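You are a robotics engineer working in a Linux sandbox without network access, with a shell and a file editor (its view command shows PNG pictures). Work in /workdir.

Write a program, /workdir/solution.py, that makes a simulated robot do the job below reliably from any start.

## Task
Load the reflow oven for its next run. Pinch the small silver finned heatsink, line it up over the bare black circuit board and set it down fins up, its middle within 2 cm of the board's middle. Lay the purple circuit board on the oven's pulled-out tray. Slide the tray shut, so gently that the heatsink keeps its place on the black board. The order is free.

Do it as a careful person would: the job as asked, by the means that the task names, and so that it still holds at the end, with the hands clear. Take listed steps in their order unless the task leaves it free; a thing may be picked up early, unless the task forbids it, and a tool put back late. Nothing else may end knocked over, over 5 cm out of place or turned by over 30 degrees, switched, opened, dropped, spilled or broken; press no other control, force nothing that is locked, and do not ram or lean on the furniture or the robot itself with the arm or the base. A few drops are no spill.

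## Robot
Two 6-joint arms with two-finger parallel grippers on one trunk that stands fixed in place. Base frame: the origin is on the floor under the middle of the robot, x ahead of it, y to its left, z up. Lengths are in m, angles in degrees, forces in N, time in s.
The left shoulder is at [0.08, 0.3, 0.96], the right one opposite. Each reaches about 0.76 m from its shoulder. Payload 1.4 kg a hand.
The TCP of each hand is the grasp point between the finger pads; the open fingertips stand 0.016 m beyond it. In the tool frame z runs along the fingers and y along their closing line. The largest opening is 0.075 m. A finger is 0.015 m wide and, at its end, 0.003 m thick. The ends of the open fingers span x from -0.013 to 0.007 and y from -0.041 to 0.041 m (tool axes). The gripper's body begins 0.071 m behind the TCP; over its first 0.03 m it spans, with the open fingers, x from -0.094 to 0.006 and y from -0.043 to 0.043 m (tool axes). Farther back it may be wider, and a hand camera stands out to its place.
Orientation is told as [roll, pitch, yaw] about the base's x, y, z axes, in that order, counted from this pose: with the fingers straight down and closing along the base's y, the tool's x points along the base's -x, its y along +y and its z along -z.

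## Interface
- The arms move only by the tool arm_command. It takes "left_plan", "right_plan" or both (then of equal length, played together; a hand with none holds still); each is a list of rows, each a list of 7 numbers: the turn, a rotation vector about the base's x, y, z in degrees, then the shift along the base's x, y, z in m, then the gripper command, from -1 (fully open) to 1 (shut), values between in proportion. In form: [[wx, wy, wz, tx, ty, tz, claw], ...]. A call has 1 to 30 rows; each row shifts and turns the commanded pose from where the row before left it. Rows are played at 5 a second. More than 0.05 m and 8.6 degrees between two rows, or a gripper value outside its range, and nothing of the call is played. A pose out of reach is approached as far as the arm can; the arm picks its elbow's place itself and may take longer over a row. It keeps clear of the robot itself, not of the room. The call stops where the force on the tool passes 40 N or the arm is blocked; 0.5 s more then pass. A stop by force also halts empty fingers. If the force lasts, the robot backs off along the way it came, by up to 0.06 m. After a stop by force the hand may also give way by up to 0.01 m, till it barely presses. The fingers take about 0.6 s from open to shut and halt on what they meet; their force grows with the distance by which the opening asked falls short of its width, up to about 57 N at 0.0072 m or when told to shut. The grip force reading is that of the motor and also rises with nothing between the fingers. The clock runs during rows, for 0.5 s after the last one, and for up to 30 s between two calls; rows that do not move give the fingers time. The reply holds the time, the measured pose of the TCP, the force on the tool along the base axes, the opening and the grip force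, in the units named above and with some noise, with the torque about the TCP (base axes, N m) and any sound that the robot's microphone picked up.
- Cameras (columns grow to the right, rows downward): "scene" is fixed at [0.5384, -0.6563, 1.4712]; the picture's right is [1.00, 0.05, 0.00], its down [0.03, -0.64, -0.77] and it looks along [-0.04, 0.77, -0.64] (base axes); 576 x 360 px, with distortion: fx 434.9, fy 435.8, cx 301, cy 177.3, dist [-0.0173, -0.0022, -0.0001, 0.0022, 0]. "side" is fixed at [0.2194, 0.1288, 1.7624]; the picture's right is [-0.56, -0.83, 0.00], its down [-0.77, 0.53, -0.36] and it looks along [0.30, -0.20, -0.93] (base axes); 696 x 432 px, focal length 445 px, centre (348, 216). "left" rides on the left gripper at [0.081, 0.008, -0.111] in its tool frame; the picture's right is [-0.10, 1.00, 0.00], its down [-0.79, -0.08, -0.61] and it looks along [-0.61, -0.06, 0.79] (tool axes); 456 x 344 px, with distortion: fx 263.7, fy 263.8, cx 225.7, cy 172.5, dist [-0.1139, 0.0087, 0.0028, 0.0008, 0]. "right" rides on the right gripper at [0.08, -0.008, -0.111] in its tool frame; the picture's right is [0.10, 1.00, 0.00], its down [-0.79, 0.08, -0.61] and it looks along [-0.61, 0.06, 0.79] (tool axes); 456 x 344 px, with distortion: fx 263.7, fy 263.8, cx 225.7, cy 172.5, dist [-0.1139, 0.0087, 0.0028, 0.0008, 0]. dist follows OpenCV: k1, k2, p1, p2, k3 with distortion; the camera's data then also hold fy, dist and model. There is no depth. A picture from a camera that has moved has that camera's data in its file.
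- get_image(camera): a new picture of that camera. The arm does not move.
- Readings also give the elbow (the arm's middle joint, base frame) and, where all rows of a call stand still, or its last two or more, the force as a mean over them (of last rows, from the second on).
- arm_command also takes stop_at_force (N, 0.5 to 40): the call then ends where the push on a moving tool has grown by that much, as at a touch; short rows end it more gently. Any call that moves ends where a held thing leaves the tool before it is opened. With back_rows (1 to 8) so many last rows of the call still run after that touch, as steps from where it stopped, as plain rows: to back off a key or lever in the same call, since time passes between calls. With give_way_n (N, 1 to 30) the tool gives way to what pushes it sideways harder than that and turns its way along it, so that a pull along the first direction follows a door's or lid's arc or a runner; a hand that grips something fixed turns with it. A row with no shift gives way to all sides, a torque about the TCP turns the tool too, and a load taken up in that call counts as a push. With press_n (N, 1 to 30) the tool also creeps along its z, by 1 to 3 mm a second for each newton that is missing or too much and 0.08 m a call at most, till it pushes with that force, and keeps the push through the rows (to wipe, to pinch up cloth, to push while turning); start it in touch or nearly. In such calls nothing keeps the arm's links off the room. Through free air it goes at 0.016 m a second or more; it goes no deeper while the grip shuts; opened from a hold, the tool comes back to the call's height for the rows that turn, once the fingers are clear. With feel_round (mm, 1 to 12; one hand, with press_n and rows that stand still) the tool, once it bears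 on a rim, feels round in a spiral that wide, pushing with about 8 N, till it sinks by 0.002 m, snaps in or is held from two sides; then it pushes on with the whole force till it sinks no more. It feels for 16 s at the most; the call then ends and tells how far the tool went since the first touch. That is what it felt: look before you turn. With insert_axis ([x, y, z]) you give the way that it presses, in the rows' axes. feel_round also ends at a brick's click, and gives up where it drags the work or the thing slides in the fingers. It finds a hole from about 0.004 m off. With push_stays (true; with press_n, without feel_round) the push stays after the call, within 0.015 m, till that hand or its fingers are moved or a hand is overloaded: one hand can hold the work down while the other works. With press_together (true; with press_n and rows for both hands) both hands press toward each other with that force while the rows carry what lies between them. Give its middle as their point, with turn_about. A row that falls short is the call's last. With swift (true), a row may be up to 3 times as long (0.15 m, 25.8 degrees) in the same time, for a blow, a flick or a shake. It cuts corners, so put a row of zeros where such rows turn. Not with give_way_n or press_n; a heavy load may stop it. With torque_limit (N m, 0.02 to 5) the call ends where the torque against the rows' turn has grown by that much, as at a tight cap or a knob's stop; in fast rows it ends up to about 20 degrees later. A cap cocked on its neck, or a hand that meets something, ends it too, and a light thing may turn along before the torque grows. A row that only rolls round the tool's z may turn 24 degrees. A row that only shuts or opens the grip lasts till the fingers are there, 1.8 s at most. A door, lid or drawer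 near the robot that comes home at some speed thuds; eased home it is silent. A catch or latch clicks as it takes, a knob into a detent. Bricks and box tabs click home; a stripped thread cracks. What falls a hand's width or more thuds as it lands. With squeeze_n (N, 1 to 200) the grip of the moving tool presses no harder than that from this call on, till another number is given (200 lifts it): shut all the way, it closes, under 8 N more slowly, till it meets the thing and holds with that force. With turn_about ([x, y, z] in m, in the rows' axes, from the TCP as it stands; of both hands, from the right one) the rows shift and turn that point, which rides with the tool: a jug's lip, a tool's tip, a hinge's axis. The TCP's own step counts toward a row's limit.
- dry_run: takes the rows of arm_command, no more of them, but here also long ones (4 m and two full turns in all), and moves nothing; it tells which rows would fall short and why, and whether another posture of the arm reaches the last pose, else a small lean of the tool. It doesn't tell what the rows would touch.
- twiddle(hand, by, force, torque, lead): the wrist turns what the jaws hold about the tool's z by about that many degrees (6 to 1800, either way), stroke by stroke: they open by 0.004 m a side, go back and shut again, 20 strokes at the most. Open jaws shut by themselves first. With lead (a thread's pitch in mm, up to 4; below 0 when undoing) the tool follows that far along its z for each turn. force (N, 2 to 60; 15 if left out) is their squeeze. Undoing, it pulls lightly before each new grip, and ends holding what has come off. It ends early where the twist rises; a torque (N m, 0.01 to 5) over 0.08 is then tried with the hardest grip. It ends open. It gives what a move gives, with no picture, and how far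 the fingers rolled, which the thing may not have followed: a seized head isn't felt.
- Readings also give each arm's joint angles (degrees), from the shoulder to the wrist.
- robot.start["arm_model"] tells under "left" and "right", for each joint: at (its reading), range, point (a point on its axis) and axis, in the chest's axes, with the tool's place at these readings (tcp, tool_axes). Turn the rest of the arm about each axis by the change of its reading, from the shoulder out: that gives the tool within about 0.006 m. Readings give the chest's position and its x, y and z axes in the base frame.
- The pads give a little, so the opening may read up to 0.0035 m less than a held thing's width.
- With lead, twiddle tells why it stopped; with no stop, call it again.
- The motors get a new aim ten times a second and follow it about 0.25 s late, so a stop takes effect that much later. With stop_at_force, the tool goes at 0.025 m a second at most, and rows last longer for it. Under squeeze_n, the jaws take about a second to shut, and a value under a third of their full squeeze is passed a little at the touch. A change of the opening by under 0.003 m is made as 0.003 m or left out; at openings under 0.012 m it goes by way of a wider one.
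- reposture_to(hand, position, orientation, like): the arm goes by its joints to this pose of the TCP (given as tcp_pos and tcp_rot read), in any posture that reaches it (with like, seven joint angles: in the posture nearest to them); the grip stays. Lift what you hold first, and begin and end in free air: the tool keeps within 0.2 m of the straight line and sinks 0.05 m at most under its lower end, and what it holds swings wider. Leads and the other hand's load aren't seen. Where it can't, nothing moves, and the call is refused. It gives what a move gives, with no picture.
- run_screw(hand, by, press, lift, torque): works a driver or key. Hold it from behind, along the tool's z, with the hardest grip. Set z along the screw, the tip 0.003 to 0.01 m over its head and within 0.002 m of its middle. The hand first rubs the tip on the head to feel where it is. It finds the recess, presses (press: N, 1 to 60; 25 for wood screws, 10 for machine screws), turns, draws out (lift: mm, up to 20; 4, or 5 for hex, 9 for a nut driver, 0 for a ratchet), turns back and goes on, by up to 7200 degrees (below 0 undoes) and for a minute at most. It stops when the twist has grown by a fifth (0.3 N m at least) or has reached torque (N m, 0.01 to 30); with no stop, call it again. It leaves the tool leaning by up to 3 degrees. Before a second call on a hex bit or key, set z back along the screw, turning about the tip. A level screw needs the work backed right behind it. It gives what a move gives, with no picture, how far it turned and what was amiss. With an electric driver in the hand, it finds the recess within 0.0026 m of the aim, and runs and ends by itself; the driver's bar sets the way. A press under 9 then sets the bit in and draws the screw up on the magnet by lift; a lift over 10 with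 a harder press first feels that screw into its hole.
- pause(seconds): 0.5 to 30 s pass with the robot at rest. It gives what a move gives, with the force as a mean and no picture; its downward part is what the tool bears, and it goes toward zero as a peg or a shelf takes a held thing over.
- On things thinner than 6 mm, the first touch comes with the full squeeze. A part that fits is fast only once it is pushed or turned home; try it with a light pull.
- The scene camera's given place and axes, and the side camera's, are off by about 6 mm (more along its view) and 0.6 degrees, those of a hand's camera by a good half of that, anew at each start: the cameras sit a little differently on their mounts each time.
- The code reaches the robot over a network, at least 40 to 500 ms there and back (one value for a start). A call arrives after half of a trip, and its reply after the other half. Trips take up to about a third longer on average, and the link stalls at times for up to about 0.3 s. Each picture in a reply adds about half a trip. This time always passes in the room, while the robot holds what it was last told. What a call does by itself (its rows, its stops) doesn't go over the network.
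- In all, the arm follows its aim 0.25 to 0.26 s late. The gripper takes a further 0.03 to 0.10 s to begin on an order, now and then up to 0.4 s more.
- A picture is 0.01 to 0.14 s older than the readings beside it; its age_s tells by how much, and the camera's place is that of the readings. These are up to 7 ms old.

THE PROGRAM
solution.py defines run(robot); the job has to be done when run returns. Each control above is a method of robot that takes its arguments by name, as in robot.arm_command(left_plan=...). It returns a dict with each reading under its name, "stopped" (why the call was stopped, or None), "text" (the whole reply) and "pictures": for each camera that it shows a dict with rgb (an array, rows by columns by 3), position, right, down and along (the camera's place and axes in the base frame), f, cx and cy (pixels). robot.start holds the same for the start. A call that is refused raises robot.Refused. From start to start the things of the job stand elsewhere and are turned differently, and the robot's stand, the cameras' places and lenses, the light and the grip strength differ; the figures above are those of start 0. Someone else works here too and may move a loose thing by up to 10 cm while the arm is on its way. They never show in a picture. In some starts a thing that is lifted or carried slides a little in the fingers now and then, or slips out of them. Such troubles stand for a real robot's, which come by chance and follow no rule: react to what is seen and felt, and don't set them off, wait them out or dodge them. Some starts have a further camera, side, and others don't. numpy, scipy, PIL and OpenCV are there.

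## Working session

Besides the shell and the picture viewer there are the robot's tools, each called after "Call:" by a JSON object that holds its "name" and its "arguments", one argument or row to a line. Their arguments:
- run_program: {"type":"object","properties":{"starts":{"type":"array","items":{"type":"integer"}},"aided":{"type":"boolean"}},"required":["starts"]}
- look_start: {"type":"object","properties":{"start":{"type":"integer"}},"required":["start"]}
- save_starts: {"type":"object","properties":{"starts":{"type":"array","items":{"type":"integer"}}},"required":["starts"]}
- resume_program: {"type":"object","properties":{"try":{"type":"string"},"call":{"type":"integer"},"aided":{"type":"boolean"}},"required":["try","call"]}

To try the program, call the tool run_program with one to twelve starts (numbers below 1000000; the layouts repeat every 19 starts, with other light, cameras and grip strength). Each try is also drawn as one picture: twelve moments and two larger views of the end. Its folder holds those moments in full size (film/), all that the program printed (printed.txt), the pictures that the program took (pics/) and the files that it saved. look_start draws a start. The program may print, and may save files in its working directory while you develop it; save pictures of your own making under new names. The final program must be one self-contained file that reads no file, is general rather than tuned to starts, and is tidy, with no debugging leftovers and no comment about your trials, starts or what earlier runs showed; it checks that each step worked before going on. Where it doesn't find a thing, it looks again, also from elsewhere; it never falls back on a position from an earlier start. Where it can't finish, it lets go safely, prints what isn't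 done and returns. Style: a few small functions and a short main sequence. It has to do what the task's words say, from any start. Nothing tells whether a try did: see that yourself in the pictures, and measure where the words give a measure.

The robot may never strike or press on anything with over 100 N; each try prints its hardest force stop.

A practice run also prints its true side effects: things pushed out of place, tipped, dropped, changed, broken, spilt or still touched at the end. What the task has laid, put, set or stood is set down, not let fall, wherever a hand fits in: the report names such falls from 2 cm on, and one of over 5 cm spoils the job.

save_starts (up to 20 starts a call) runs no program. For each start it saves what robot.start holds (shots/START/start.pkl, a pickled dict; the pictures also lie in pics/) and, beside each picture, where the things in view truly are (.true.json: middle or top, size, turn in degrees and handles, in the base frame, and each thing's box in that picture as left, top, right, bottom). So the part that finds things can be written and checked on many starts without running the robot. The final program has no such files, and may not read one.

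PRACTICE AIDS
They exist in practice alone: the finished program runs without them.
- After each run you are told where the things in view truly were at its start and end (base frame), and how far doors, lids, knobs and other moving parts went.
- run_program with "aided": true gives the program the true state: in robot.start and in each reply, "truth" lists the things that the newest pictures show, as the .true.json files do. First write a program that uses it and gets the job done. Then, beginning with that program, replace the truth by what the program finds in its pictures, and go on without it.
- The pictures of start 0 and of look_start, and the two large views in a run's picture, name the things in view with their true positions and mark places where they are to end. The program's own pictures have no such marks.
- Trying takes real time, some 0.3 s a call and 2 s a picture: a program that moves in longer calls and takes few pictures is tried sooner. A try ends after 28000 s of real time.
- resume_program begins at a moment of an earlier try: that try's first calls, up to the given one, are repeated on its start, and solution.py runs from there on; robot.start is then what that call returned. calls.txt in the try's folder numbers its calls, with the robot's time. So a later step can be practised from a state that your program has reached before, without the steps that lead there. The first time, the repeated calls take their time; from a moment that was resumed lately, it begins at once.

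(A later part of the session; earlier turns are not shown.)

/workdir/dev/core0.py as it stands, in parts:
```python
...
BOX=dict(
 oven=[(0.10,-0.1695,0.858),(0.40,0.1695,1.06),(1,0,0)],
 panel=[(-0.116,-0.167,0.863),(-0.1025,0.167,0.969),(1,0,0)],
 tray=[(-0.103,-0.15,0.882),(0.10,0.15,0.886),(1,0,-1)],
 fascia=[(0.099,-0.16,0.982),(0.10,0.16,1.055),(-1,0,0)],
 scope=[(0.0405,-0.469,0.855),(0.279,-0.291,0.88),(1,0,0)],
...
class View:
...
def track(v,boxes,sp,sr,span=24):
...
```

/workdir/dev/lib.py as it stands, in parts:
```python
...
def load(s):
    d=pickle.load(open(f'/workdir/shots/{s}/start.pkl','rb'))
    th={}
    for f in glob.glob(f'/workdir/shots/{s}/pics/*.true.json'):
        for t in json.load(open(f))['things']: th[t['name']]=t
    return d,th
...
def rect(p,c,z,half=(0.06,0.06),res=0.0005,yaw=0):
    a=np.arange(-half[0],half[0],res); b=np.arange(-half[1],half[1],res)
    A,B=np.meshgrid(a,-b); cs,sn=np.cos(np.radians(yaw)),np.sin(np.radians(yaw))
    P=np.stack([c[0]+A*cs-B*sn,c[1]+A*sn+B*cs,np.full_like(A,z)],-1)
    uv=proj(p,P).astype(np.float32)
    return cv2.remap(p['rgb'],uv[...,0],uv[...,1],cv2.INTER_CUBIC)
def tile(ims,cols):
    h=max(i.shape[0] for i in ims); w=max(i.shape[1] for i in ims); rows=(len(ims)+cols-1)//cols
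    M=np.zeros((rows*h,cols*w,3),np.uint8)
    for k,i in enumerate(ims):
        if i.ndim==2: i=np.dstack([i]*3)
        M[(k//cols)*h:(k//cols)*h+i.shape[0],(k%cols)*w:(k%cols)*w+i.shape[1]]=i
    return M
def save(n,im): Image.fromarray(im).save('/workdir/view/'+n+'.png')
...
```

View /workdir/view/a.png

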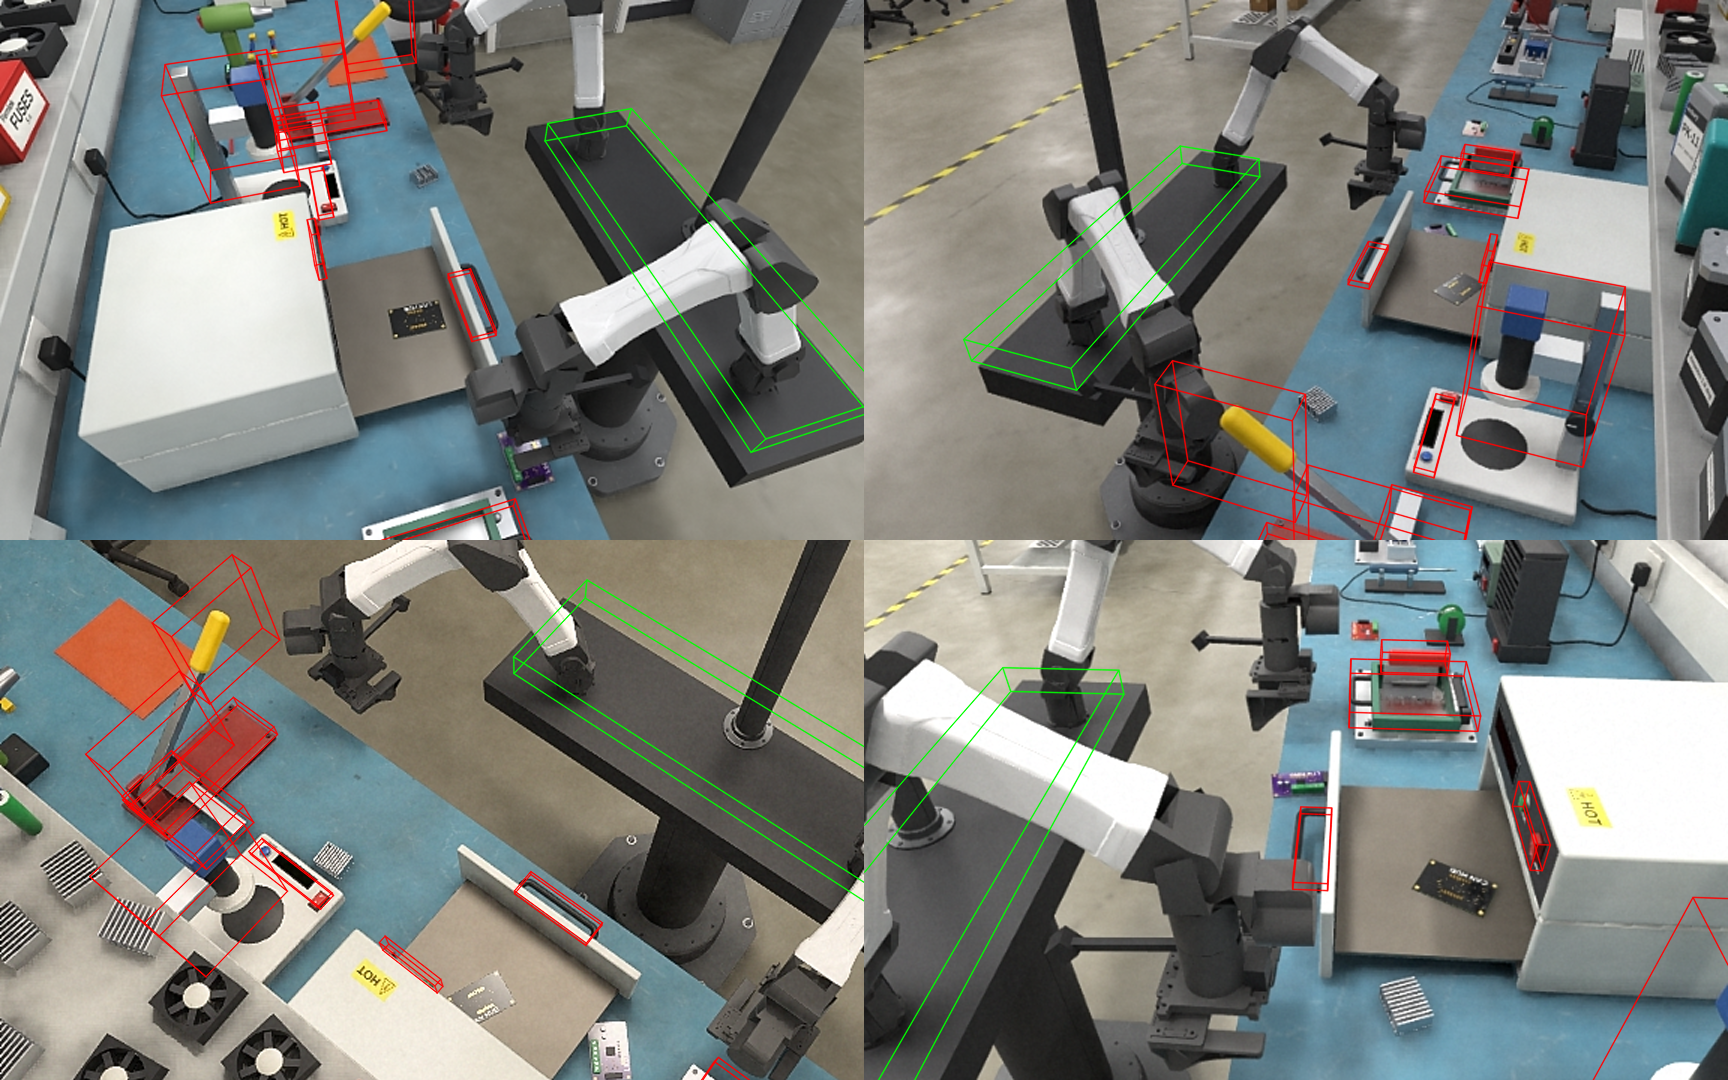

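```bash
cd /workdir/dev; cat > p1_model.py <<'EOF'
"""Loads the reflow oven: heatsink onto the black board, purple board onto the tray, tray shut.

Work is done in the cell frame: its origin is on the floor under the middle of the pulled-out tray,
x runs into the oven, y to the left and z up. A hand pose is [x, y, z, yaw, pitch], where pitch
leans the fingers forward from straight down. A part lies at [x, y, z of its foot, yaw].
"""
import itertools
from dataclasses import dataclass

import cv2
import numpy as np
from scipy.spatial.transform import Rotation

# ---------------------------------------------------------------- the cell and the robot

BENCH_Z, TRAY_Z, BOARD_THICKNESS, TRAVEL = 0.85, 0.886, 0.0016, 0.2
WHITE, DARK, BROWN, BLUE = (1, 0, 0), (-1, 0, 0), (1, 0, -1), (-1, 0, 1)

# Boxes as (low corner, high corner, colour weights in which they stand out from what is behind).
PANEL = ((-0.116, -0.167, 0.863), (-0.1025, 0.167, 0.969), WHITE)
TRAY = ((-0.103, -0.15, 0.882), (0.10, 0.15, TRAY_Z), BROWN)
HANDLE = ((-0.158, -0.07, 0.894), (-0.116, 0.07, 0.906), DARK)
LANDMARKS = [
    ((0.10, -0.1695, 0.858), (0.40, 0.1695, 1.06), WHITE),      # oven
    ((0.099, -0.16, 0.982), (0.10, 0.16, 1.055), DARK),         # its fascia
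    ((0.0405, -0.469, 0.855), (0.279, -0.291, 0.88), WHITE),    # microscope base
    ((-0.08, 0.301, 0.857), (0.12, 0.539, 0.871), WHITE),       # stencil printer base
    ((-0.2, -0.8, 0.82), (0.5, 0.8, BENCH_Z), BLUE),            # bench top
]
KEEP_OUT = [
    ((0.082, -0.135, 1.005), (0.10, -0.035, 1.04)),             # oven controls
    ((0.06, -0.455, 0.88), (0.09, -0.30, 0.895)),               # microscope controls
    ((0.11, -0.43, 0.95), (0.28, -0.33, 1.18)),                 # microscope head
    ((-0.095, 0.325, 0.87), (0.12, 0.515, 0.90)),               # stencil frame
    ((-0.04, 0.465, 0.90), (0.08, 0.515, 0.94)),                # squeegee
    ((-0.11, -0.70, 0.85), (0.15, -0.59, 0.875)),               # crimper base
    ((0.04, -0.68, 0.85), (0.15, -0.51, 0.91)),                 # crimper feed
    ((-0.04, -0.675, 0.88), (0.15, -0.625, 1.05)),              # crimper head
    ((-0.17, -0.67, 1.0), (-0.04, -0.63, 1.16)),                # crimper lever
]
TRUNK = ((-0.1, -0.42, 0.78), (0.175, 0.42, 0.87))              # in the base frame
UPPER_ARM, FOREARM, WRIST_LINK = 0.264, 0.252, 0.074
WRIST = np.array([-0.044, 0.0, -0.166])                         # in the tool frame
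MAX_OPENING = 0.075


def grid(*axes):
    return np.array(list(itertools.product(*axes)), float)


def turn_z(points, degrees):
    """Turns points about the vertical; the angles broadcast against the points."""
    points = np.asarray(points, float)
    c, s = np.cos(np.radians(degrees)), np.sin(np.radians(degrees))
    x, y, z = points[..., 0], points[..., 1], points[..., 2]
    return np.stack(np.broadcast_arrays(c * x - s * y, s * x + c * y, z), -1)


def wrap(degrees):
    return (degrees + 180) % 360 - 180


def tool_axes(poses):
    """Rotation matrices whose columns are the tool's x, y and z."""
    yaw, pitch = np.radians(poses[..., 3]), np.radians(poses[..., 4])
    cy, sy, cp, sp = np.cos(yaw), np.sin(yaw), np.cos(pitch), np.sin(pitch)
    rows = [[-cy * cp, -sy, cy * sp], [-sy * cp, cy, sy * sp], [-sp, 0 * sp, -cp]]
    return np.stack([np.stack(row, -1) for row in rows], -2)


def box_distance(points, boxes):
    """Signed distance from each point to the nearest box."""
    coords = np.moveaxis(points, -1, 0).astype(np.float32, order="C")
    nearest = np.full(points.shape[:-1], 1.0, np.float32)
    for low, high, *_ in boxes:
        x, y, z = (np.maximum(float(a) - c, c - float(b)) for c, a, b in zip(coords, low, high))
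        inside = np.minimum(np.maximum(np.maximum(x, y), z), 0)
        outside = np.sqrt(np.maximum(x, 0) ** 2 + np.maximum(y, 0) ** 2 + np.maximum(z, 0) ** 2)
        nearest = np.minimum(nearest, inside + outside)
    return nearest


def hand_balls(side, opening):
    """The hand as balls [x, y, z, radius] in the tool frame, less the very tips of the fingers."""
    balls = [(0.086, 0.008 * side, -0.119, 0.014)]
    balls += [(x, 0.008 * side, -0.12, 0.007) for x in np.arange(-0.01, 0.08, 0.012)]
    balls += [(-0.044, 0, z, 0.032) for z in (-0.115, -0.14, -0.165, -0.19)]
    balls += [(x, y, z, 0) for x, y, z in grid((-0.094, 0.006), np.linspace(-0.045, 0.045, 5), (-0.06, -0.09))]
    balls += [(x, y, -0.09, 0) for x, y in grid((-0.07, -0.044, -0.02), (-0.045, 0.045))]
    for z, front, thickness in ((0.003, -0.02, 0.008), (-0.012, -0.04, 0.015), (-0.027, -0.065, 0.021),
                                (-0.042, -0.088, 0.027), (-0.06, -0.088, 0.03)):
        for x, sign in grid(np.linspace(front, 0.007, int(-front / 0.02) + 1), (-1, 1)):
            balls.append((x, sign * (opening / 2 + thickness), z, 0))
    return np.array(balls)


def arm_posture(side, tcp, axes):
    """For base-frame tool poses: the reserve of reach (m; below 0 is out of reach) and the arm's balls."""
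    def dot(a, b):
        return (a * b).sum(-1)

    up = np.array([0.0, 0.0, 1.0])
    column = np.array([0.06, 0.3 * side, 0.96])
    wrist = tcp + axes @ WRIST
    ahead = (wrist - column) * [1, 1, 0]
    ahead /= np.linalg.norm(ahead, axis=-1, keepdims=True)
    across = np.cross(up, ahead)
    sideways = dot(axes[..., 2], across)
    link = axes[..., 2] - sideways[..., None] * across
    link /= np.linalg.norm(link, axis=-1, keepdims=True) + 1e-9
    motor = np.cross(link, across)
    knuckle, shoulder = wrist - WRIST_LINK * link, column + 0.02 * ahead
    out, rise = dot(knuckle - shoulder, ahead), (knuckle - shoulder)[..., 2]
    span = np.hypot(out, rise)
    bend = np.arccos(np.clip((span ** 2 - UPPER_ARM ** 2 - FOREARM ** 2) / (2 * UPPER_ARM * FOREARM), -1, 1))
    lean = np.arctan2(out, rise) - np.arctan2(FOREARM * np.sin(bend), UPPER_ARM + FOREARM * np.cos(bend))
    elbow = shoulder + UPPER_ARM * (np.sin(lean)[..., None] * ahead + np.cos(lean)[..., None] * up)
    nod = wrap(np.degrees(np.arctan2(dot(link, ahead), link[..., 2]) - lean - bend) - 13.7)
    swing = np.degrees(np.arcsin(np.clip(sideways, -1, 1)))
    roll = np.degrees(np.arccos(np.clip(-dot(motor, axes[..., 0]), -1, 1)))
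    joint_room = np.min([88 - abs(nod), 80 - abs(swing), 118 - roll, 150 - np.degrees(bend)], 0)
    reserve = np.minimum(UPPER_ARM + FOREARM - span, 0.0015 * joint_room)
    centres = [wrist + 0.06 * motor, wrist + 0.035 * motor, knuckle, 0.7 * knuckle + 0.3 * elbow]
    return reserve, np.stack(centres, -2), np.array([0.037, 0.04, 0.043, 0.04])
EOF
cat > feas.py <<'EOF'
from lib import *
from p1_model import *
import time
def margins(side,t,poses,op,extra=[]):
    A=tool_axes(poses); H=hand_balls(side,op)
    res,cen,rad=arm_posture(side,poses[:,:3]+t,A)
    P=np.concatenate([poses[:,None,:3]+H[:,:3]@A.transpose(0,2,1),cen-t],1)
    B=[LANDMARKS[0]]+LANDMARKS[2:]+KEEP_OUT+[PANEL,TRAY,HANDLE,(np.array(TRUNK[0])-t,np.array(TRUNK[1])-t)]+extra
    return (box_distance(P,B)-np.r_[H[:,3],rad]).min(1),res
def tcp(pin,yaw,pitch,tipz):
    p=np.zeros(np.broadcast(yaw,pitch).shape+(5,)); p[...,3]=yaw;p[...,4]=pitch; A=tool_axes(p)
    p[...,:2]=pin[...,:2]-(A@[-.003,0,.008])[...,:2]; p[...,2]=tipz-np.minimum((A@[.007,0,.016])[...,2],(A@[-.013,0,.016])[...,2]); return p
if __name__=='__main__':
  for s in range(19):
    d,th=load(s); t=np.array(th['reflow oven tray']['top'])*[1,1,0]
    hs,bb,pb=[np.r_[np.array(th[n]['centre'])-t,th[n]['yaw']] for n in('heatsink','bare bus board','lighting board')]
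    best=[]
    for pitch in range(0,56,5):
        for back in(0,.008,.013):
            G=grid((0,90,180,270) if back<.01 else (0,180),(-10,0,10)); yaw=wrap(hs[3]+G.sum(1))
            p=tcp(hs[:3]+turn_z([-back,0,0],yaw),yaw,pitch,.857); c,r=margins(-1,t,p,.07); c=np.where(r>.008,c,-1); i=c.argmax()
            Q=grid(np.arange(-120,121,5),(0,4,8),(-.005,0,.005),(-.005,0,.005))
            q=tcp(bb[:3]+np.c_[Q[:,2:],0*Q[:,0]]+turn_z([-back,0,0],Q[:,0]),Q[:,0],pitch+Q[:,1],.895+.0004*Q[:,1]); 
            if pitch==0: pass
            c2,r2=margins(-1,t,q,.06); tip=q[:,2]
            c2=np.where(r2>.008,c2,-1); j=c2.argmax()
            best.append((min(c[i],c2[j]),pitch,back,c[i],yaw[i],c2[j],Q[j]))
    b=max(best,key=lambda b:b[0]); bp=max(best,key=lambda b:b[5])
    out=f'{s:2d} HS min {b[0]*1e3:3.0f} pit {b[1]} back {b[2]:.3f} pick {b[3]*1e3:3.0f} yaw {b[4]:4.0f} place {b[5]*1e3:3.0f} {b[6][:2]} (any {bp[5]*1e3:3.0f} pit {bp[1]})'
    for heads in((0,180),(90,270)):
      best=[]
      for pitch in range(0,56,5):
        G=grid(heads,(-15,0,15)); yaw=wrap(pb[3]+G.sum(1)); pin=pb[:3]+turn_z([-.008,.022,0],pb[3])
        p=tcp(np.tile(pin,(len(G),1)),yaw,pitch,.854); c,r=margins(1,t,p,.032 if heads[0]==0 else .07); c=np.where(r>.008,c,-1); i=c.argmax()
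        Q=grid(np.arange(-120,121,10),(0,5),np.arange(-.04,.05,.02),(.07,.09,.11))
        q=tcp(Q[:,2:],Q[:,0],pitch+Q[:,1],.89); c2,r2=margins(1,t,q,.03); c2=np.where(r2>.008,c2,-1); j=c2.argmax()
        best.append((min(c[i],c2[j]),pitch,c[i],yaw[i],c2[j]))
      b=max(best,key=lambda b:b[0]); bp=max(best,key=lambda b:b[2]); out+=f' | PB pit {b[1]} pick {b[2]*1e3:3.0f} y {b[3]:4.0f} pl {b[4]*1e3:3.0f}'
    print(out)
EOF
time python3 feas.py
```

```text
 0 HS min   5 pit 45 back 0.008 pick   5 yaw   30 place   5 [40.  8.] (any  13 pit 55) | PB pit 45 pick  13 y   -6 pl  13 | PB pit 50 pick  12 y  -66 pl  12
 1 HS min  19 pit 25 back 0.013 pick  19 yaw   55 place  22 [35.  8.] (any  22 pit 30) | PB pit 0 pick  11 y    0 pl  17 | PB pit 0 pick  15 y   90 pl  17
 2 HS min  18 pit 35 back 0.013 pick  18 yaw   73 place  22 [60.  8.] (any  22 pit 35) | PB pit 15 pick  17 y   97 pl  16 | PB pit 15 pick  17 y    7 pl  16
 3 HS min  18 pit 30 back 0.013 pick  18 yaw  -57 place  18 [10.  4.] (any  21 pit 40) | PB pit 15 pick  17 y  -62 pl  16 | PB pit 15 pick  17 y   28 pl  16
 4 HS min  19 pit 25 back 0.008 pick  19 yaw  -20 place  21 [60.  8.] (any  23 pit 25) | PB pit 0 pick  17 y   61 pl  17 | PB pit 25 pick  13 y  -29 pl  16
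 5 HS min   6 pit 50 back 0.008 pick  15 yaw   -5 place   6 [40.  4.] (any   7 pit 55) | PB pit 30 pick -10 y   26 pl  15 | PB pit 25 pick   3 y  -49 pl  16
 6 HS min  16 pit 45 back 0.013 pick  16 yaw    6 place  17 [55.  8.] (any  17 pit 45) | PB pit 35 pick  14 y  -37 pl  15 | PB pit 55 pick   3 y  -97 pl  11
 7 HS min  11 pit 50 back 0.000 pick  15 yaw    7 place  11 [85.  4.] (any  11 pit 50) | PB pit 10 pick  17 y -106 pl  17 | PB pit 45 pick  13 y   14 pl  13
 8 HS min  15 pit 45 back 0.013 pick  15 yaw   67 place  16 [95.  4.] (any  25 pit 0) | PB pit 10 pick  17 y   99 pl  17 | PB pit 25 pick  14 y    9 pl  16
 9 HS min  20 pit 10 back 0.000 pick  20 yaw  -86 place  25 [-15.   8.] (any  25 pit 5) | PB pit 25 pick  16 y  -63 pl  16 | PB pit 55 pick  11 y   12 pl  11
10 HS min  17 pit 40 back 0.000 pick  17 yaw    3 place  17 [70.  8.] (any  21 pit 40) | PB pit 15 pick  17 y  -12 pl  16 | PB pit 15 pick  17 y   78 pl  16
11 HS min  19 pit 20 back 0.008 pick  19 yaw  -84 place  24 [5. 8.] (any  24 pit 20) | PB pit 40 pick  14 y  -41 pl  13 | PB pit 50 pick -11 y   49 pl  12
12 HS min  17 pit 35 back 0.013 pick  18 yaw  -33 place  17 [30.  8.] (any  21 pit 40) | PB pit 20 pick  10 y  -48 pl  16 | PB pit 20 pick   4 y   57 pl  16
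13 HS min  10 pit 55 back 0.013 pick  14 yaw  -40 place  10 [55.  4.] (any  10 pit 55) | PB pit 30 pick  15 y  -44 pl  15 | PB pit 25 pick   7 y   16 pl  16
14 HS min  19 pit 25 back 0.000 pick  19 yaw  -63 place  21 [0. 8.] (any  22 pit 25) | PB pit 25 pick  16 y   -6 pl  14 | PB pit 50 pick  10 y  -66 pl  12
15 HS min  12 pit 45 back 0.013 pick  16 yaw   60 place  12 [50.  8.] (any  12 pit 45) | PB pit 10 pick  17 y   77 pl  17 | PB pit 25 pick  16 y  -13 pl  16
16 HS min  16 pit 45 back 0.000 pick  16 yaw  -41 place  19 [90.  8.] (any  19 pit 50) | PB pit 0 pick  10 y  120 pl  17 | PB pit 0 pick   6 y   60 pl  17
17 HS min  17 pit 40 back 0.008 pick  17 yaw  -43 place  18 [55.  8.] (any  20 pit 40) | PB pit 0 pick  10 y   52 pl  17 | PB pit 0 pick  11 y   -8 pl  17
18 HS min  15 pit 50 back 0.008 pick  15 yaw   87 place  19 [75.  8.] (any  23 pit 25) | PB pit 40 pick  14 y  -56 pl  14 | PB pit 45 pick  13 y    4 pl  13
real	0m10.212s
user	0m9.476s
sys	0m0.936s
```

```bash
cd /workdir/dev; cat > patches.py <<'EOF'
from lib import *
import core0 as C
rows={n:[] for n in('bare bus board','lighting board','heatsink')}; big={n:[] for n in rows}
for cam in('scene','side'):
  for s in range(20):
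    d,th=load(s); t=np.array(th['reflow oven tray']['top'])*[1,1,0]; p=dict(d['pictures'][cam])
    v=C.View(p); v.eye-=t; o=C.track(v,list(C.BOX.values()),.008,.008,12)
    p['position']=v.eye+t; p['right'],p['down'],p['along']=v.axes.T
    for n,z in zip(rows,(.8876,.8516,.872)):
        rows[n].append(rect(p,th[n]['centre'],z,(.06,.045),.001,th[n]['yaw']))
        big[n].append(rect(p,th[n]['centre'],z,(.06,.045),.00025,th[n]['yaw']))
M=tile(sum([r+[np.zeros_like(r[0])]*2 for r in rows.values()],[]),14)
med=tile([np.median(b,0).astype(np.uint8) for b in big.values()],3)
save('a',tile([M,med],1)[:M.shape[0]+360])
EOF
python3 patches.py
```

```text
(no output)
```

View /workdir/view/a.png

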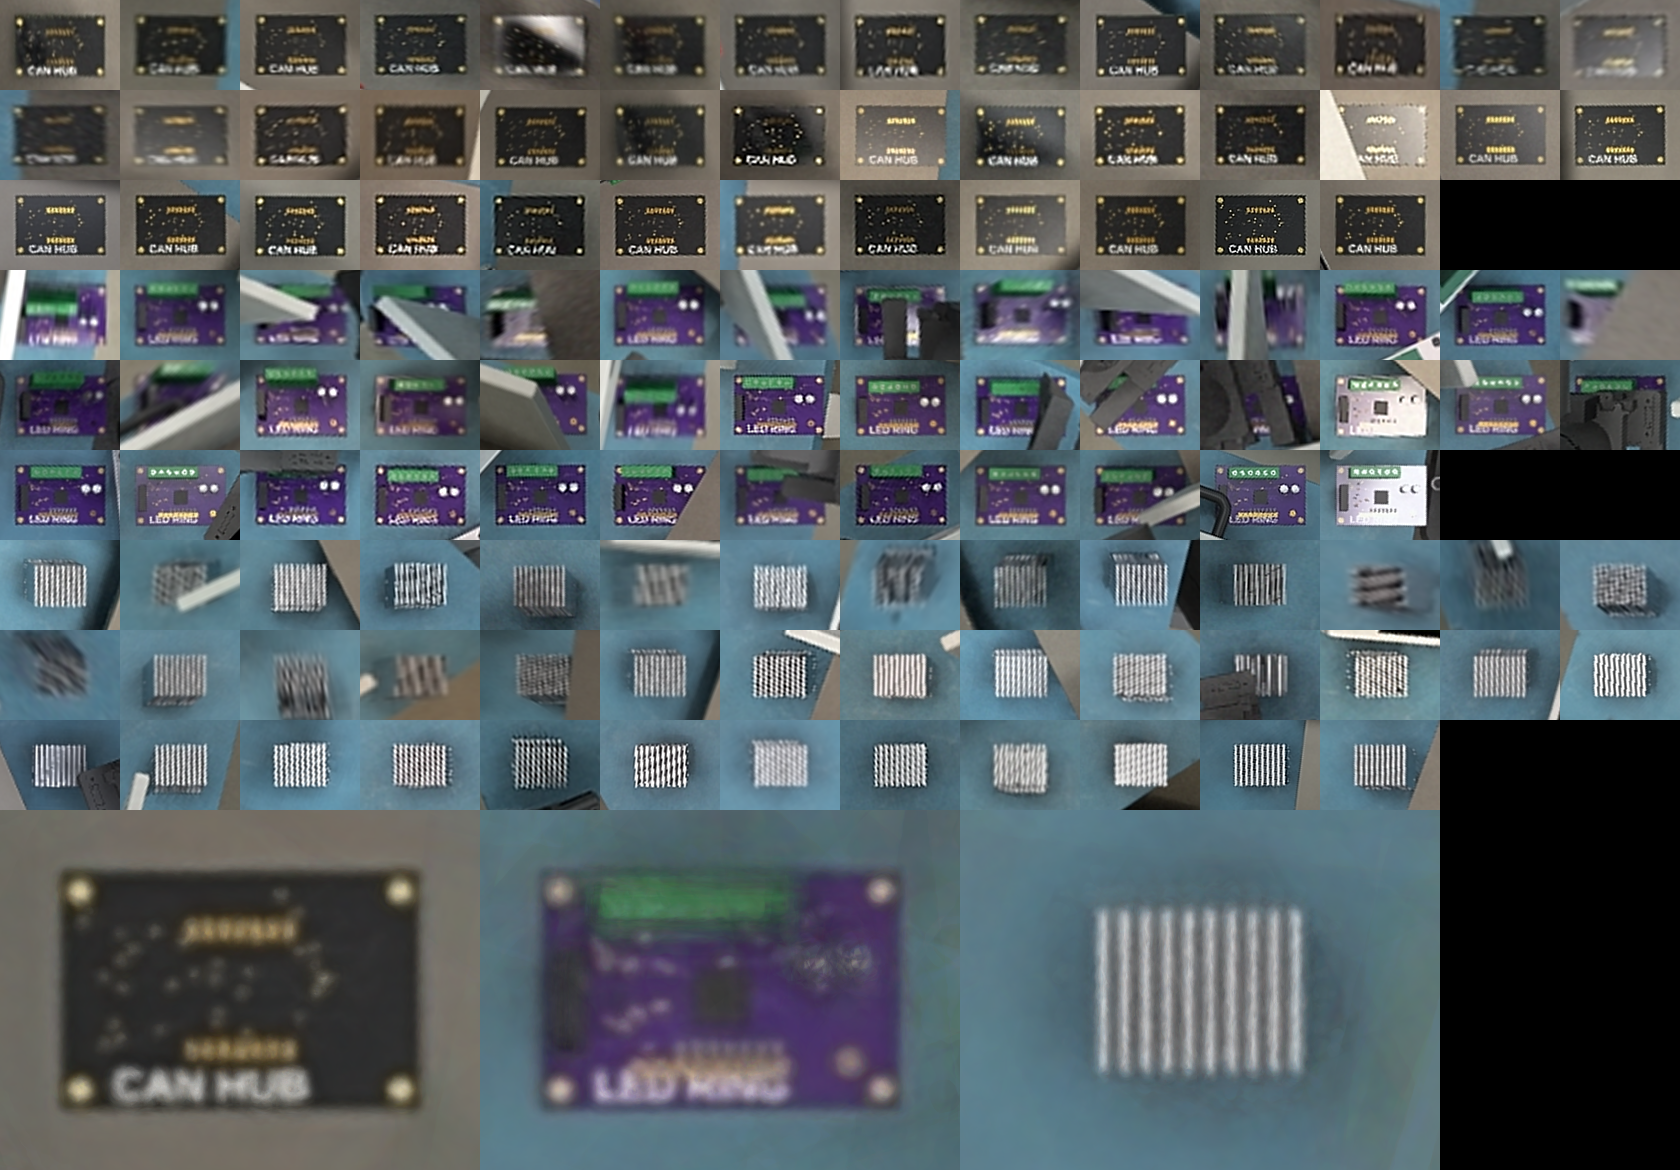

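```bash
cd /workdir/dev; python3 - <<'EOF'
s=open('p1_model.py').read()
s=s.replace('''WHITE, DARK, BROWN, BLUE = (1, 0, 0), (-1, 0, 0), (1, 0, -1), (-1, 0, 1)
''','''
# Tints weigh a picture's red, green, blue and roughness; a thing outweighs its surroundings in its tint.
WHITE, DARK, BROWN, BLUE = (1, 0, 0, 0), (-1, 0, 0, 0), (1, 0, -1, 0), (-1, 0, 1, 0)
PURPLE, GREEN, GOLD, FINNED = (1, -1.4, 0.4, 0), (-0.7, 1.4, -0.7, 0), (0.6, 0.6, -0.4, 0), (0.6, 0, -0.45, 1.5)
''').replace("(low corner, high corner, colour weights in which they stand out from what is behind)","(low corner, high corner, tint)")
s=s.replace("A hand pose is [x, y, z, yaw, pitch], where pitch\nleans the fingers forward from straight down. A part lies at [x, y, z of its foot, yaw].",
 "A hand pose is [x, y, z, yaw, pitch, roll]: pitch\nleans the fingers forward from straight down, roll tilts their closing line. A part lies at a place\n[x, y, z of its foot, yaw].")
a=s.index('def tool_axes'); b=s.index('def box_distance')
s=s[:a]+'''def tool_axes(poses):
    """Rotation matrices whose columns are the tool's x, y and z."""
    angles = poses[..., [3, 5, 4]].reshape(-1, 3) * [1, 1, -1]
    turns = Rotation.from_euler("ZXY", angles, degrees=True).as_matrix()
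    return turns.reshape(poses.shape[:-1] + (3, 3)) @ FINGERS_DOWN


def optimise(score, low, high, first, rounds, seeds=()):
    """Evolutionary search within bounds; returns the best parameters and their score."""
    low, high = np.array(low, float), np.array(high, float)
    tries = np.vstack([RANDOM.uniform(low, high, (first, len(low))), *seeds])
    values, brood = score(tries), max(first // 4, 40)
    for spread in np.geomspace(0.15, 0.015, rounds):
        keep = np.argsort(-values)[:max(brood // 8, 6)]
        steps = RANDOM.normal(0, spread, (brood, len(low))) * (RANDOM.random((brood, len(low))) < 0.6)
        young = np.clip(tries[RANDOM.choice(keep, brood)] + steps * (high - low), low, high)
        tries, values = np.vstack([tries[keep], young]), np.r_[values[keep], score(young)]
    return tries[values.argmax()], values.max()


'''+s[b:]
s=s.replace('''    for low, high, *_ in boxes:
        x, y, z''','''    least, most = coords.reshape(3, -1).min(1) - 0.1, coords.reshape(3, -1).max(1) + 0.1
    for low, high, *_ in boxes:
        if (low > most).any() or (high < least).any():
            continue
        x, y, z''').replace("np.full(points.shape[:-1], 1.0, np.float32)","np.full(points.shape[:-1], 0.1, np.float32)").replace('"""Signed distance from each point to the nearest box."""','"""Signed distance from each point to the nearest box, up to 0.1 m."""')
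s=s.replace("MAX_OPENING = 0.075\n","FINGERS_DOWN = np.diag([-1.0, 1.0, -1.0])\nMAX_OPENING = 0.075\nRANDOM = np.random.default_rng(0)\n")
open('p1_model.py','w').write(s)
EOF
cat > p2_vision.py <<'EOF'


# ---------------------------------------------------------------- pictures

def sample(image, pixels, outside=0.0):
    flat = pixels.reshape(-1, pixels.shape[-2], 2).astype(np.float32)
    values = cv2.remap(image, flat, None, cv2.INTER_LINEAR, borderValue=outside)
    return values.reshape(pixels.shape[:-1] + image.shape[2:])


def hidden(points, eye, boxes):
    """Which points are hidden from the eye by one of the boxes."""
    sight = eye - points + 1e-9
    blocked = np.zeros(points.shape[:-1], bool)
    for low, high, *_ in boxes:
        a, b = (np.add(low, 4e-4) - points) / sight, (np.add(high, -4e-4) - points) / sight
        enter, leave = np.minimum(a, b).max(-1), np.maximum(a, b).min(-1)
        blocked |= (enter < leave) & (leave > 0) & (enter < 1)
    return blocked


def outline(boxes, eye):
    """Visible points on the boxes' silhouettes, with the edge's direction, the inward direction and the tint."""
    rows = []
    for low, high, tint in boxes:
        corners, facing = np.array([low, high]), np.array([eye < low, eye > high])
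        for a, i, j in itertools.product(range(3), (0, 1), (0, 1)):
            b, c = (a + 1) % 3, (a + 2) % 3
            if facing[i, b] != facing[j, c]:
                order = np.argsort([a, b, c])
                for t in np.arange(low[a] + 0.006, high[a] - 0.003, 0.012):
                    point, inward = np.array([t, corners[i, b], corners[j, c]]), np.array([0, 1 - 2 * i, 1 - 2 * j])
                    rows.append([*point[order], *np.eye(3)[a], *inward[order], *tint])
    rows = np.array(rows)
    return np.split(rows[~hidden(rows[:, :3], eye, boxes)], [3, 6, 9], 1)


class View:
    """A picture with its camera's place and axes in the cell frame."""

    def __init__(self, picture, eye, axes):
        rgb = np.sqrt(picture["rgb"].astype(np.float32) / 255)
        grain = rgb[..., 0] - cv2.GaussianBlur(rgb[..., 0], (0, 0), 1.5)
        self.image = np.dstack([cv2.GaussianBlur(rgb, (0, 0), 0.7), cv2.GaussianBlur(abs(grain), (0, 0), 1.5)])
        self.free = np.ones(rgb.shape[:2], np.float32)
        self.focal = np.array([picture["f"], picture.get("fy", picture["f"])])
        self.centre = np.array([picture["cx"], picture["cy"]])
        self.lens = picture.get("dist", np.zeros(5))
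        self.eye, self.axes = eye, axes

    def project(self, points):
        local = (points - self.eye) @ self.axes
        x, y = np.moveaxis(local[..., :2] / np.maximum(local[..., 2:], 1e-3), -1, 0)
        k1, k2, p1, p2 = self.lens[:4]
        r2 = np.minimum(x * x + y * y, 2.5)
        gain = 1 + r2 * (k1 + r2 * k2)
        bent = [x * gain + 2 * p1 * x * y + p2 * (r2 + 2 * x * x), y * gain + p1 * (r2 + 2 * y * y) + 2 * p2 * x * y]
        return np.stack(bent, -1) * self.focal + self.centre

    def cover(self, points, radius):
        """Leaves the convex hull of the points, widened by the radius, out of all measurements."""
        depth = (points - self.eye) @ self.axes[:, 2]
        if depth.min() > 0.01:
            filled = points[:, None, None] + np.linspace(0, 1, 4)[:, None] * (points - points[:, None])[:, :, None]
            hull = cv2.convexHull(self.project(filled.reshape(-1, 3)).clip(-2000, 2000).astype(np.int32))
            cv2.fillConvexPoly(self.free, hull, 0)
            cv2.polylines(self.free, [hull], True, 0, int(2 * radius * self.focal[0] / depth.mean()) + 2)

    def edge_frames(self, points, along, inward):
        """The pixels of edge points, with the edge's direction and its inward normal in the picture."""
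        pixels = self.project(points)
        tangent = self.project(points + 0.001 * along) - pixels
        tangent /= np.linalg.norm(tangent, axis=1, keepdims=True) + 1e-9
        normal = tangent[:, ::-1] * [1, -1]
        side = np.sign(((self.project(points + 0.001 * inward) - pixels) * normal).sum(1, keepdims=True))
        return pixels, tangent, normal * side

    def best_turn(self, boxes, span):
        """The turn of the camera about itself, by up to span degrees, that lays most outline on edges."""
        points, along, inward, tints = outline(boxes, self.eye)
        pixels, _, normal = self.edge_frames(points, along, inward)
        axes, flow = self.axes, []
        for nudge in np.eye(3):
            self.axes = axes @ Rotation.from_rotvec(0.1 * nudge, degrees=True).as_matrix()
            flow.append((self.project(points) - pixels) / 0.1)
        self.axes = axes
        near = (abs(pixels - self.centre) < self.centre + 10).all(1)
        if near.sum() < 10:
            return Rotation.identity()
        turns = grid(np.arange(-span, span + 0.1, 0.4), np.arange(-span, span + 0.1, 0.4), np.linspace(-span, span, 7))
        moved = pixels[near] + np.einsum("ta,anp->tnp", turns, np.array(flow)[:, near])
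        inner, outer = moved + 2 * normal[near], moved - 2 * normal[near]
        soft = cv2.GaussianBlur(self.image, (0, 0), 1.5)
        contrast = ((sample(soft, inner) - sample(soft, outer)) * tints[near]).sum(-1).clip(-0.06, 0.12)
        usable = sample(self.free, inner) * sample(self.free, outer) > 0.99
        merit = (contrast * usable).sum(1) - 0.3 * (turns ** 2).sum(1) / span ** 2
        return Rotation.from_rotvec(axes @ turns[merit.argmax()], degrees=True)

    def find_edges(self, boxes, reach):
        """Outline points, the edge pixels found near them, their normals, and how many could have been seen."""
        points, along, inward, tints = outline(boxes, self.eye)
        pixels, tangent, normal = self.edge_frames(points, along, inward)
        steps = np.arange(-reach - 1, reach + 1.01, 0.5)
        lines = pixels[:, None] + steps[:, None] * normal[:, None]
        profile = np.mean([sample(self.image, lines + k * tangent[:, None]) for k in (-1.5, 0, 1.5)], 0)
        profile = (profile * tints[:, None]).sum(-1)
        rise = profile[:, 4:] - profile[:, :-4]
        before, peak, after, steps = rise[:, :-2], rise[:, 1:-1], rise[:, 2:], steps[3:-3]
        strength = np.where((peak > before) & (peak >= after), np.minimum(peak, 0.12), 0)
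        best = np.arange(len(points)), (strength * np.exp(-0.5 * (steps / reach) ** 2)).argmax(1)
        bulge = np.minimum(before - 2 * peak + after, -1e-6)[best]
        offset = steps[best[1]] + 0.25 * (before - after)[best] / bulge
        visible = sample(self.free, lines).min(1) > 0.99
        good = visible & (strength[best] > 0.025)
        return points[good], (pixels + offset[:, None] * normal)[good], normal[good], visible.sum()

    def register(self, boxes, pivot, guess, doubt, span):
        """Corrects the camera's pose by the boxes' edges, as a shift and a turn about the pivot.

        Returns the correction and its covariance, which stay the guess and its doubt if the edges do not fit.
        """
        eye, axes, prior = self.eye, self.axes, np.linalg.inv(doubt)

        def apply(error):
            turn = Rotation.from_rotvec(error[3:]).as_matrix()
            self.eye, self.axes = pivot + error[:3] + turn @ (eye - pivot), turn @ axes

        def misfit(error):
            apply(error)
            return ((self.project(points) - found) * normal).sum(1)

        apply(guess)
        turn = self.best_turn(boxes, span) * Rotation.from_rotvec(guess[3:])
        error = np.r_[self.eye - pivot - turn.apply(eye - pivot), turn.as_rotvec()]
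        for reach in (6, 4, 3, 2, 2):
            apply(error)
            points, found, normal, visible = self.find_edges(boxes, reach)
            for _ in range(3):
                residual = misfit(error)
                slope = np.stack([(misfit(error + 1e-4 * step) - residual) / 1e-4 for step in np.eye(6)], 1)
                weight = 0.25 / (1 + (4 * residual / reach) ** 2) ** 2
                certainty = slope.T @ (slope * weight[:, None]) + prior
                error = error - np.linalg.solve(certainty, slope.T @ (weight * residual) + prior @ (error - guess))
        fitting = (abs(misfit(error)) < 1).sum()
        if fitting < max(15, 0.3 * visible) or (error - guess) @ prior @ (error - guess) > 40:
            apply(guess)
            return guess, doubt
        return error, np.linalg.inv(certainty)


def mark(x, y, z, tint, gap=0.003, step=0.008):
    """A level rectangle that stands out in its tint, as pairs of points just inside and outside its border."""
    inner, outer = [], []
    for axis, (span, other) in enumerate(((x, y), (y, x))):
        count = max(1, round((other[1] - other[0]) / step))
        inset = min(gap, (span[1] - span[0]) / 2)
        for t, (edge, sign) in itertools.product(np.arange(0.5, count) / count, zip(span, (1, -1))):
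            along = other[0] + t * (other[1] - other[0])
            inner.append(np.roll([edge + sign * inset, along], axis))
            outer.append(np.roll([edge - sign * gap, along], axis))
    return z, tint, np.array(inner), np.array(outer)


def search(views, marks, zone, level, yaws, blockers=(), pitch=0.005):
    """The place in the zone where the marks match the views best, and how well (0 to 1)."""
    size = max(np.linalg.norm(outer, axis=1).max() for *_, outer in marks) + 0.015
    cell_size = pitch / 4
    corner = np.array([zone[0][0], zone[1][0]]) - size
    plane = np.stack(np.meshgrid(*[np.arange(low - size, high + size, cell_size) for low, high in zone]), -1)
    layers = []
    for view in views:
        for z in sorted({m[0] for m in marks}):
            points = np.dstack([plane, np.full(plane.shape[:2], level + z)])
            pixels = view.project(points)
            shade = hidden(points[::4, ::4], view.eye, blockers).astype(np.float32)
            unseen = (sample(view.free, pixels) < 0.99) | (cv2.resize(shade, plane.shape[1::-1]) > 0)
            colours = np.where(unseen[..., None], np.nan, sample(view.image, pixels))
            weight = min(view.focal[0] / np.linalg.norm(points.mean((0, 1)) - view.eye) / 500, 2.0) ** 2
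            for tint in sorted({m[1] for m in marks if m[0] == z}):
                pairs = [np.vstack([m[k] for m in marks if m[:2] == (z, tint)]) for k in (2, 3)]
                layers.append((colours @ np.float32(tint), weight, np.stack(pairs)))
    whole = sum(weight * pairs.shape[1] for _, weight, pairs in layers) / len(views)

    def match(spots, yaw, thin=1):
        evidence, seen = 0, 0
        at = ((spots - corner) / cell_size).astype(np.float32)[:, None]
        c, s = np.cos(np.radians(yaw))[..., None], np.sin(np.radians(yaw))[..., None]
        for layer, weight, pairs in layers:
            inner, outer = (sample(layer, at + np.float32(np.stack([c * x - s * y, s * x + c * y], -1) / cell_size), np.nan)
                            for x, y in pairs[:, ::thin].transpose(0, 2, 1))
            contrast = np.tanh((inner - outer) / 0.08)
            evidence = evidence + thin * weight * np.nansum(np.maximum(contrast, 0.6 * contrast), 1)
            seen = seen + thin * weight * np.isfinite(contrast).sum(1)
        return evidence / np.maximum(seen, 0.75 * whole)

    spots = grid(*[np.arange(low, high + 1e-6, pitch) for low, high in zone])
    coarse = np.array([match(spots, np.array(yaw), 3) for yaw in yaws])
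    results, play = [], np.array([1.5 * pitch, 1.5 * pitch, abs(yaws[1] - yaws[0])])
    for _ in range(4):
        k, i = np.unravel_index(coarse.argmax(), coarse.shape)
        seed = np.r_[spots[i], yaws[k]]
        results.append(optimise(lambda p: match(p[:, :2], p[:, 2]), seed - play, seed + play, 200, 5, [seed]))
        coarse[np.ix_(abs(wrap(yaws - yaws[k])) < 40, np.linalg.norm(spots - spots[i], axis=1) < 0.02)] = -1
    (x, y, yaw), quality = max(results, key=lambda result: result[1])
    return np.array([x, y, level, wrap(yaw)]), quality


# ---------------------------------------------------------------- the parts

def spot(x, y, z, tint, radius=0.003):
    return mark((x - radius, x + radius), (y - radius, y + radius), z, tint, 0.002)


CORNER_PADS = [spot(x, y, BOARD_THICKNESS, GOLD) for x, y in grid((-0.04, 0.04), (-0.025, 0.025))]
M_HEATSINK = [mark((-0.025, 0.025), (-0.02, 0.02), 0.022, FINNED, 0.0035, 0.004)]
M_BLACK = CORNER_PADS + [
    mark((-0.045, 0.045), (-0.03, 0.03), BOARD_THICKNESS, DARK, 0.002, 0.01),
    mark((-0.0145, 0.0145), (0.012, 0.018), BOARD_THICKNESS, GOLD),
    mark((-0.0145, 0.0145), (-0.018, -0.012), BOARD_THICKNESS, GOLD, 0.002),
    mark((-0.032, 0.017), (-0.028, -0.02), BOARD_THICKNESS, GOLD, 0.002, 0.012)]
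M_PURPLE = CORNER_PADS + [
    mark((-0.045, 0.045), (-0.03, 0.03), BOARD_THICKNESS, PURPLE, 0.0025),
    mark((-0.032, 0.017), (0.018, 0.028), 0.013, GREEN, 0.004, 0.005),
    mark((-0.031, 0.017), (-0.027, -0.017), BOARD_THICKNESS, GOLD, 0.002, 0.012),
    spot(0.022, 0.008, 0.013, WHITE), spot(0.033, 0.008, 0.013, WHITE)]
CELL_MARKS = [mark((low[0], high[0]), (low[1], high[1]), high[2], tint, 0.008, 0.025)
              for low, high, tint in (PANEL, TRAY, LANDMARKS[0], LANDMARKS[2])]
EOF
cat p1_model.py p2_vision.py > sol.py; cat > tv.py <<'EOF'
import lib, sys, time, pickle
from sol import *
np.set_printoptions(suppress=True,linewidth=200,precision=1)
def mk(p,t): return View(p,np.array(p['position'])-t,Rotation.from_matrix(np.array([p['right'],p['down'],p['along']]).T).as_matrix())
B=LANDMARKS+[PANEL,TRAY]
for s in range(20):
    d,th=lib.load(s); t=np.array(th['reflow oven tray']['top'])*[1,1,0]; out=f'{s:2d}'
    t0=time.time(); c,q=search([mk(d['pictures']['scene'],0*t)],CELL_MARKS,((.35,.8),(-.35,.35)),0,np.arange(-12,13,3.),pitch=.01)
    out+=f' cell {(c[:2]-t[:2])*1e3} {c[3]:.1f} q{q:.2f} {time.time()-t0:.1f}s'
    V={}
    for cam in('scene','side'):
        v=mk(d['pictures'][cam],t); v.register(B,v.eye,np.zeros(6),np.diag([.008]*3+[.01]*3)**2,1.6); V[cam]=v
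    for n,M,zone,lev,yaws in(('heatsink',M_HEATSINK,((-.2,.1),(-.5,-.1)),.85,180),('bare bus board',M_BLACK,((-.08,.08),(-.14,.14)),.886,360),('lighting board',M_PURPLE,((-.2,.1),(.05,.45)),.85,360)):
        out+=' |'
        for vs in([V['scene']],list(V.values())):
            t0=time.time(); c,q=search(vs,M,zone,lev,np.arange(0,yaws,12.),[PANEL,TRAY,HANDLE,LANDMARKS[0],LANDMARKS[2],LANDMARKS[3]])
            e=np.linalg.norm(c[:2]+t[:2]-th[n]['centre'][:2])*1e3; ey=(c[3]-th[n]['yaw']+yaws/2)%yaws-yaws/2
            out+=f' {e:3.0f}mm {ey:4.0f} q{q:.2f}'
        out+=f' {time.time()-t0:.1f}s'
    print(out,flush=True)
EOF
python3 tv.py
```

```text
 0 cell [-3.  -6.1] 0.4 q0.74 0.4s |   0mm    1 q0.97   0mm    1 q0.98 0.1s |   1mm    1 q0.67   1mm    1 q0.66 0.1s |   2mm   -4 q0.61   1mm   -1 q0.71 0.4s
 1 cell [-2.7  9.8] -0.2 q0.78 0.2s |   2mm    1 q0.49   0mm   -1 q0.86 0.1s |   1mm    1 q0.61   0mm   -0 q0.66 0.1s |   1mm    0 q0.76   0mm    0 q0.83 0.5s
 2 cell [-16.6  -3.9] -0.0 q0.69 0.2s |   2mm    2 q0.82   2mm    2 q0.82 0.1s |   0mm   -1 q0.81   1mm   -0 q0.69 0.1s |   1mm   -1 q0.60   0mm   -0 q0.62 0.5s
 3 cell [-1.9 -4.4] 0.3 q0.61 0.2s |   1mm   -0 q0.97   0mm    0 q0.92 0.1s |   1mm    0 q0.80   1mm    0 q0.77 0.1s |   1mm    0 q0.35   1mm    0 q0.56 0.4s
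 4 cell [-11.5   9.8] -0.1 q0.69 0.2s |   1mm    1 q0.88   1mm    1 q0.82 0.1s |  12mm  171 q0.30   1mm    0 q0.43 0.1s |   5mm    7 q0.30   2mm   -1 q0.24 0.5s
 5 cell [-11.9   1.1] -0.2 q0.83 0.3s |   1mm   -1 q0.57   1mm   -1 q0.78 0.1s |   1mm   -0 q0.58   0mm   -0 q0.53 0.1s |   2mm    0 q0.81   1mm   -0 q0.70 0.5s
 6 cell [  3.8 -13.1] 0.3 q0.79 0.3s |   1mm    2 q0.90   1mm   -0 q0.89 0.1s |   1mm    1 q0.65   0mm   -0 q0.76 0.1s |   1mm   -2 q0.49   1mm   -0 q0.76 0.5s
 7 cell [-5.7 -6.1] -0.8 q0.81 0.2s | 216mm  -17 q0.51   1mm    1 q0.86 0.1s |   1mm    1 q0.68   0mm    1 q0.82 0.1s |   1mm    0 q0.52   1mm   -0 q0.44 0.4s
 8 cell [ 13.3 -17. ] 0.4 q0.62 0.3s |   1mm    2 q0.72   1mm   -0 q0.82 0.1s |   2mm   -0 q0.66   1mm    0 q0.81 0.1s |   0mm   -1 q0.60   0mm   -0 q0.77 0.5s
 9 cell [0.7 4.4] -0.4 q0.65 0.2s |   1mm    0 q0.96   1mm   -0 q0.96 0.1s |   1mm   -0 q0.73   0mm    1 q0.79 0.1s |   2mm    1 q0.39   0mm    1 q0.73 0.5s
10 cell [ 3.4 -8.2] 0.7 q0.80 0.3s |   1mm    0 q0.99   1mm    0 q0.99 0.1s |   0mm    0 q0.70   0mm    0 q0.74 0.1s |   1mm   -1 q0.38   1mm    0 q0.55 0.4s
11 cell [5.7 8.7] -0.1 q0.79 0.2s |   1mm   -1 q0.58   0mm   -0 q0.82 0.1s |   1mm   -0 q0.55   1mm   -0 q0.71 0.1s |   2mm   -1 q0.81   1mm   -1 q0.81 0.5s
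12 cell [ 3.8 -4.5] 0.5 q0.75 0.2s |   3mm   18 q0.37   5mm   10 q0.74 0.1s |   1mm    1 q0.52   1mm    0 q0.68 0.1s |   1mm    0 q0.84   0mm    0 q0.83 0.5s
13 cell [ 3.7 19.5] -0.2 q0.80 0.2s | 128mm    9 q0.74   0mm   -0 q0.91 0.1s |   2mm    1 q0.33   0mm    0 q0.75 0.1s |  15mm  -14 q0.24   1mm   -1 q0.72 0.5s
14 cell [ 0.4 -1.1] -0.8 q0.73 0.3s | 174mm   53 q0.37 160mm  -36 q0.65 0.1s |   2mm    0 q0.55   2mm    1 q0.62 0.1s |   2mm   -0 q0.76   1mm   -0 q0.68 0.5s
15 cell [7.6 1.3] -0.5 q0.84 0.2s |   0mm   -0 q0.79   0mm    0 q0.88 0.2s |   1mm    0 q0.57   1mm    0 q0.72 0.1s |   4mm    5 q0.40   1mm    1 q0.71 0.5s
16 cell [  3.2 -10.7] 0.6 q0.54 0.3s |   2mm    1 q0.50 182mm  -59 q0.66 0.1s |   1mm    1 q0.70   0mm    1 q0.72 0.1s |   2mm   -0 q0.71   1mm   -0 q0.76 0.5s
17 cell [14.1 16.2] -0.2 q0.53 0.3s |   1mm    3 q0.47   1mm    0 q0.75 0.1s |   1mm   -0 q0.62   1mm   -0 q0.75 0.1s |   1mm   -0 q0.73   0mm   -0 q0.76 0.6s
18 cell [-4.7  7.5] -0.8 q0.68 0.2s |   2mm    1 q0.74   1mm    1 q0.91 0.1s |   0mm    0 q0.83   0mm   -0 q0.87 0.1s |   2mm   -2 q0.54   0mm    0 q0.80 0.4s
19 cell [ 8.4 15.2] -0.1 q0.80 0.2s |   1mm   -2 q0.88   1mm   -0 q0.93 0.1s |   1mm    1 q0.64   0mm   -0 q0.81 0.1s |   0mm   -1 q0.63   1mm   -0 q0.56 0.4s
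```

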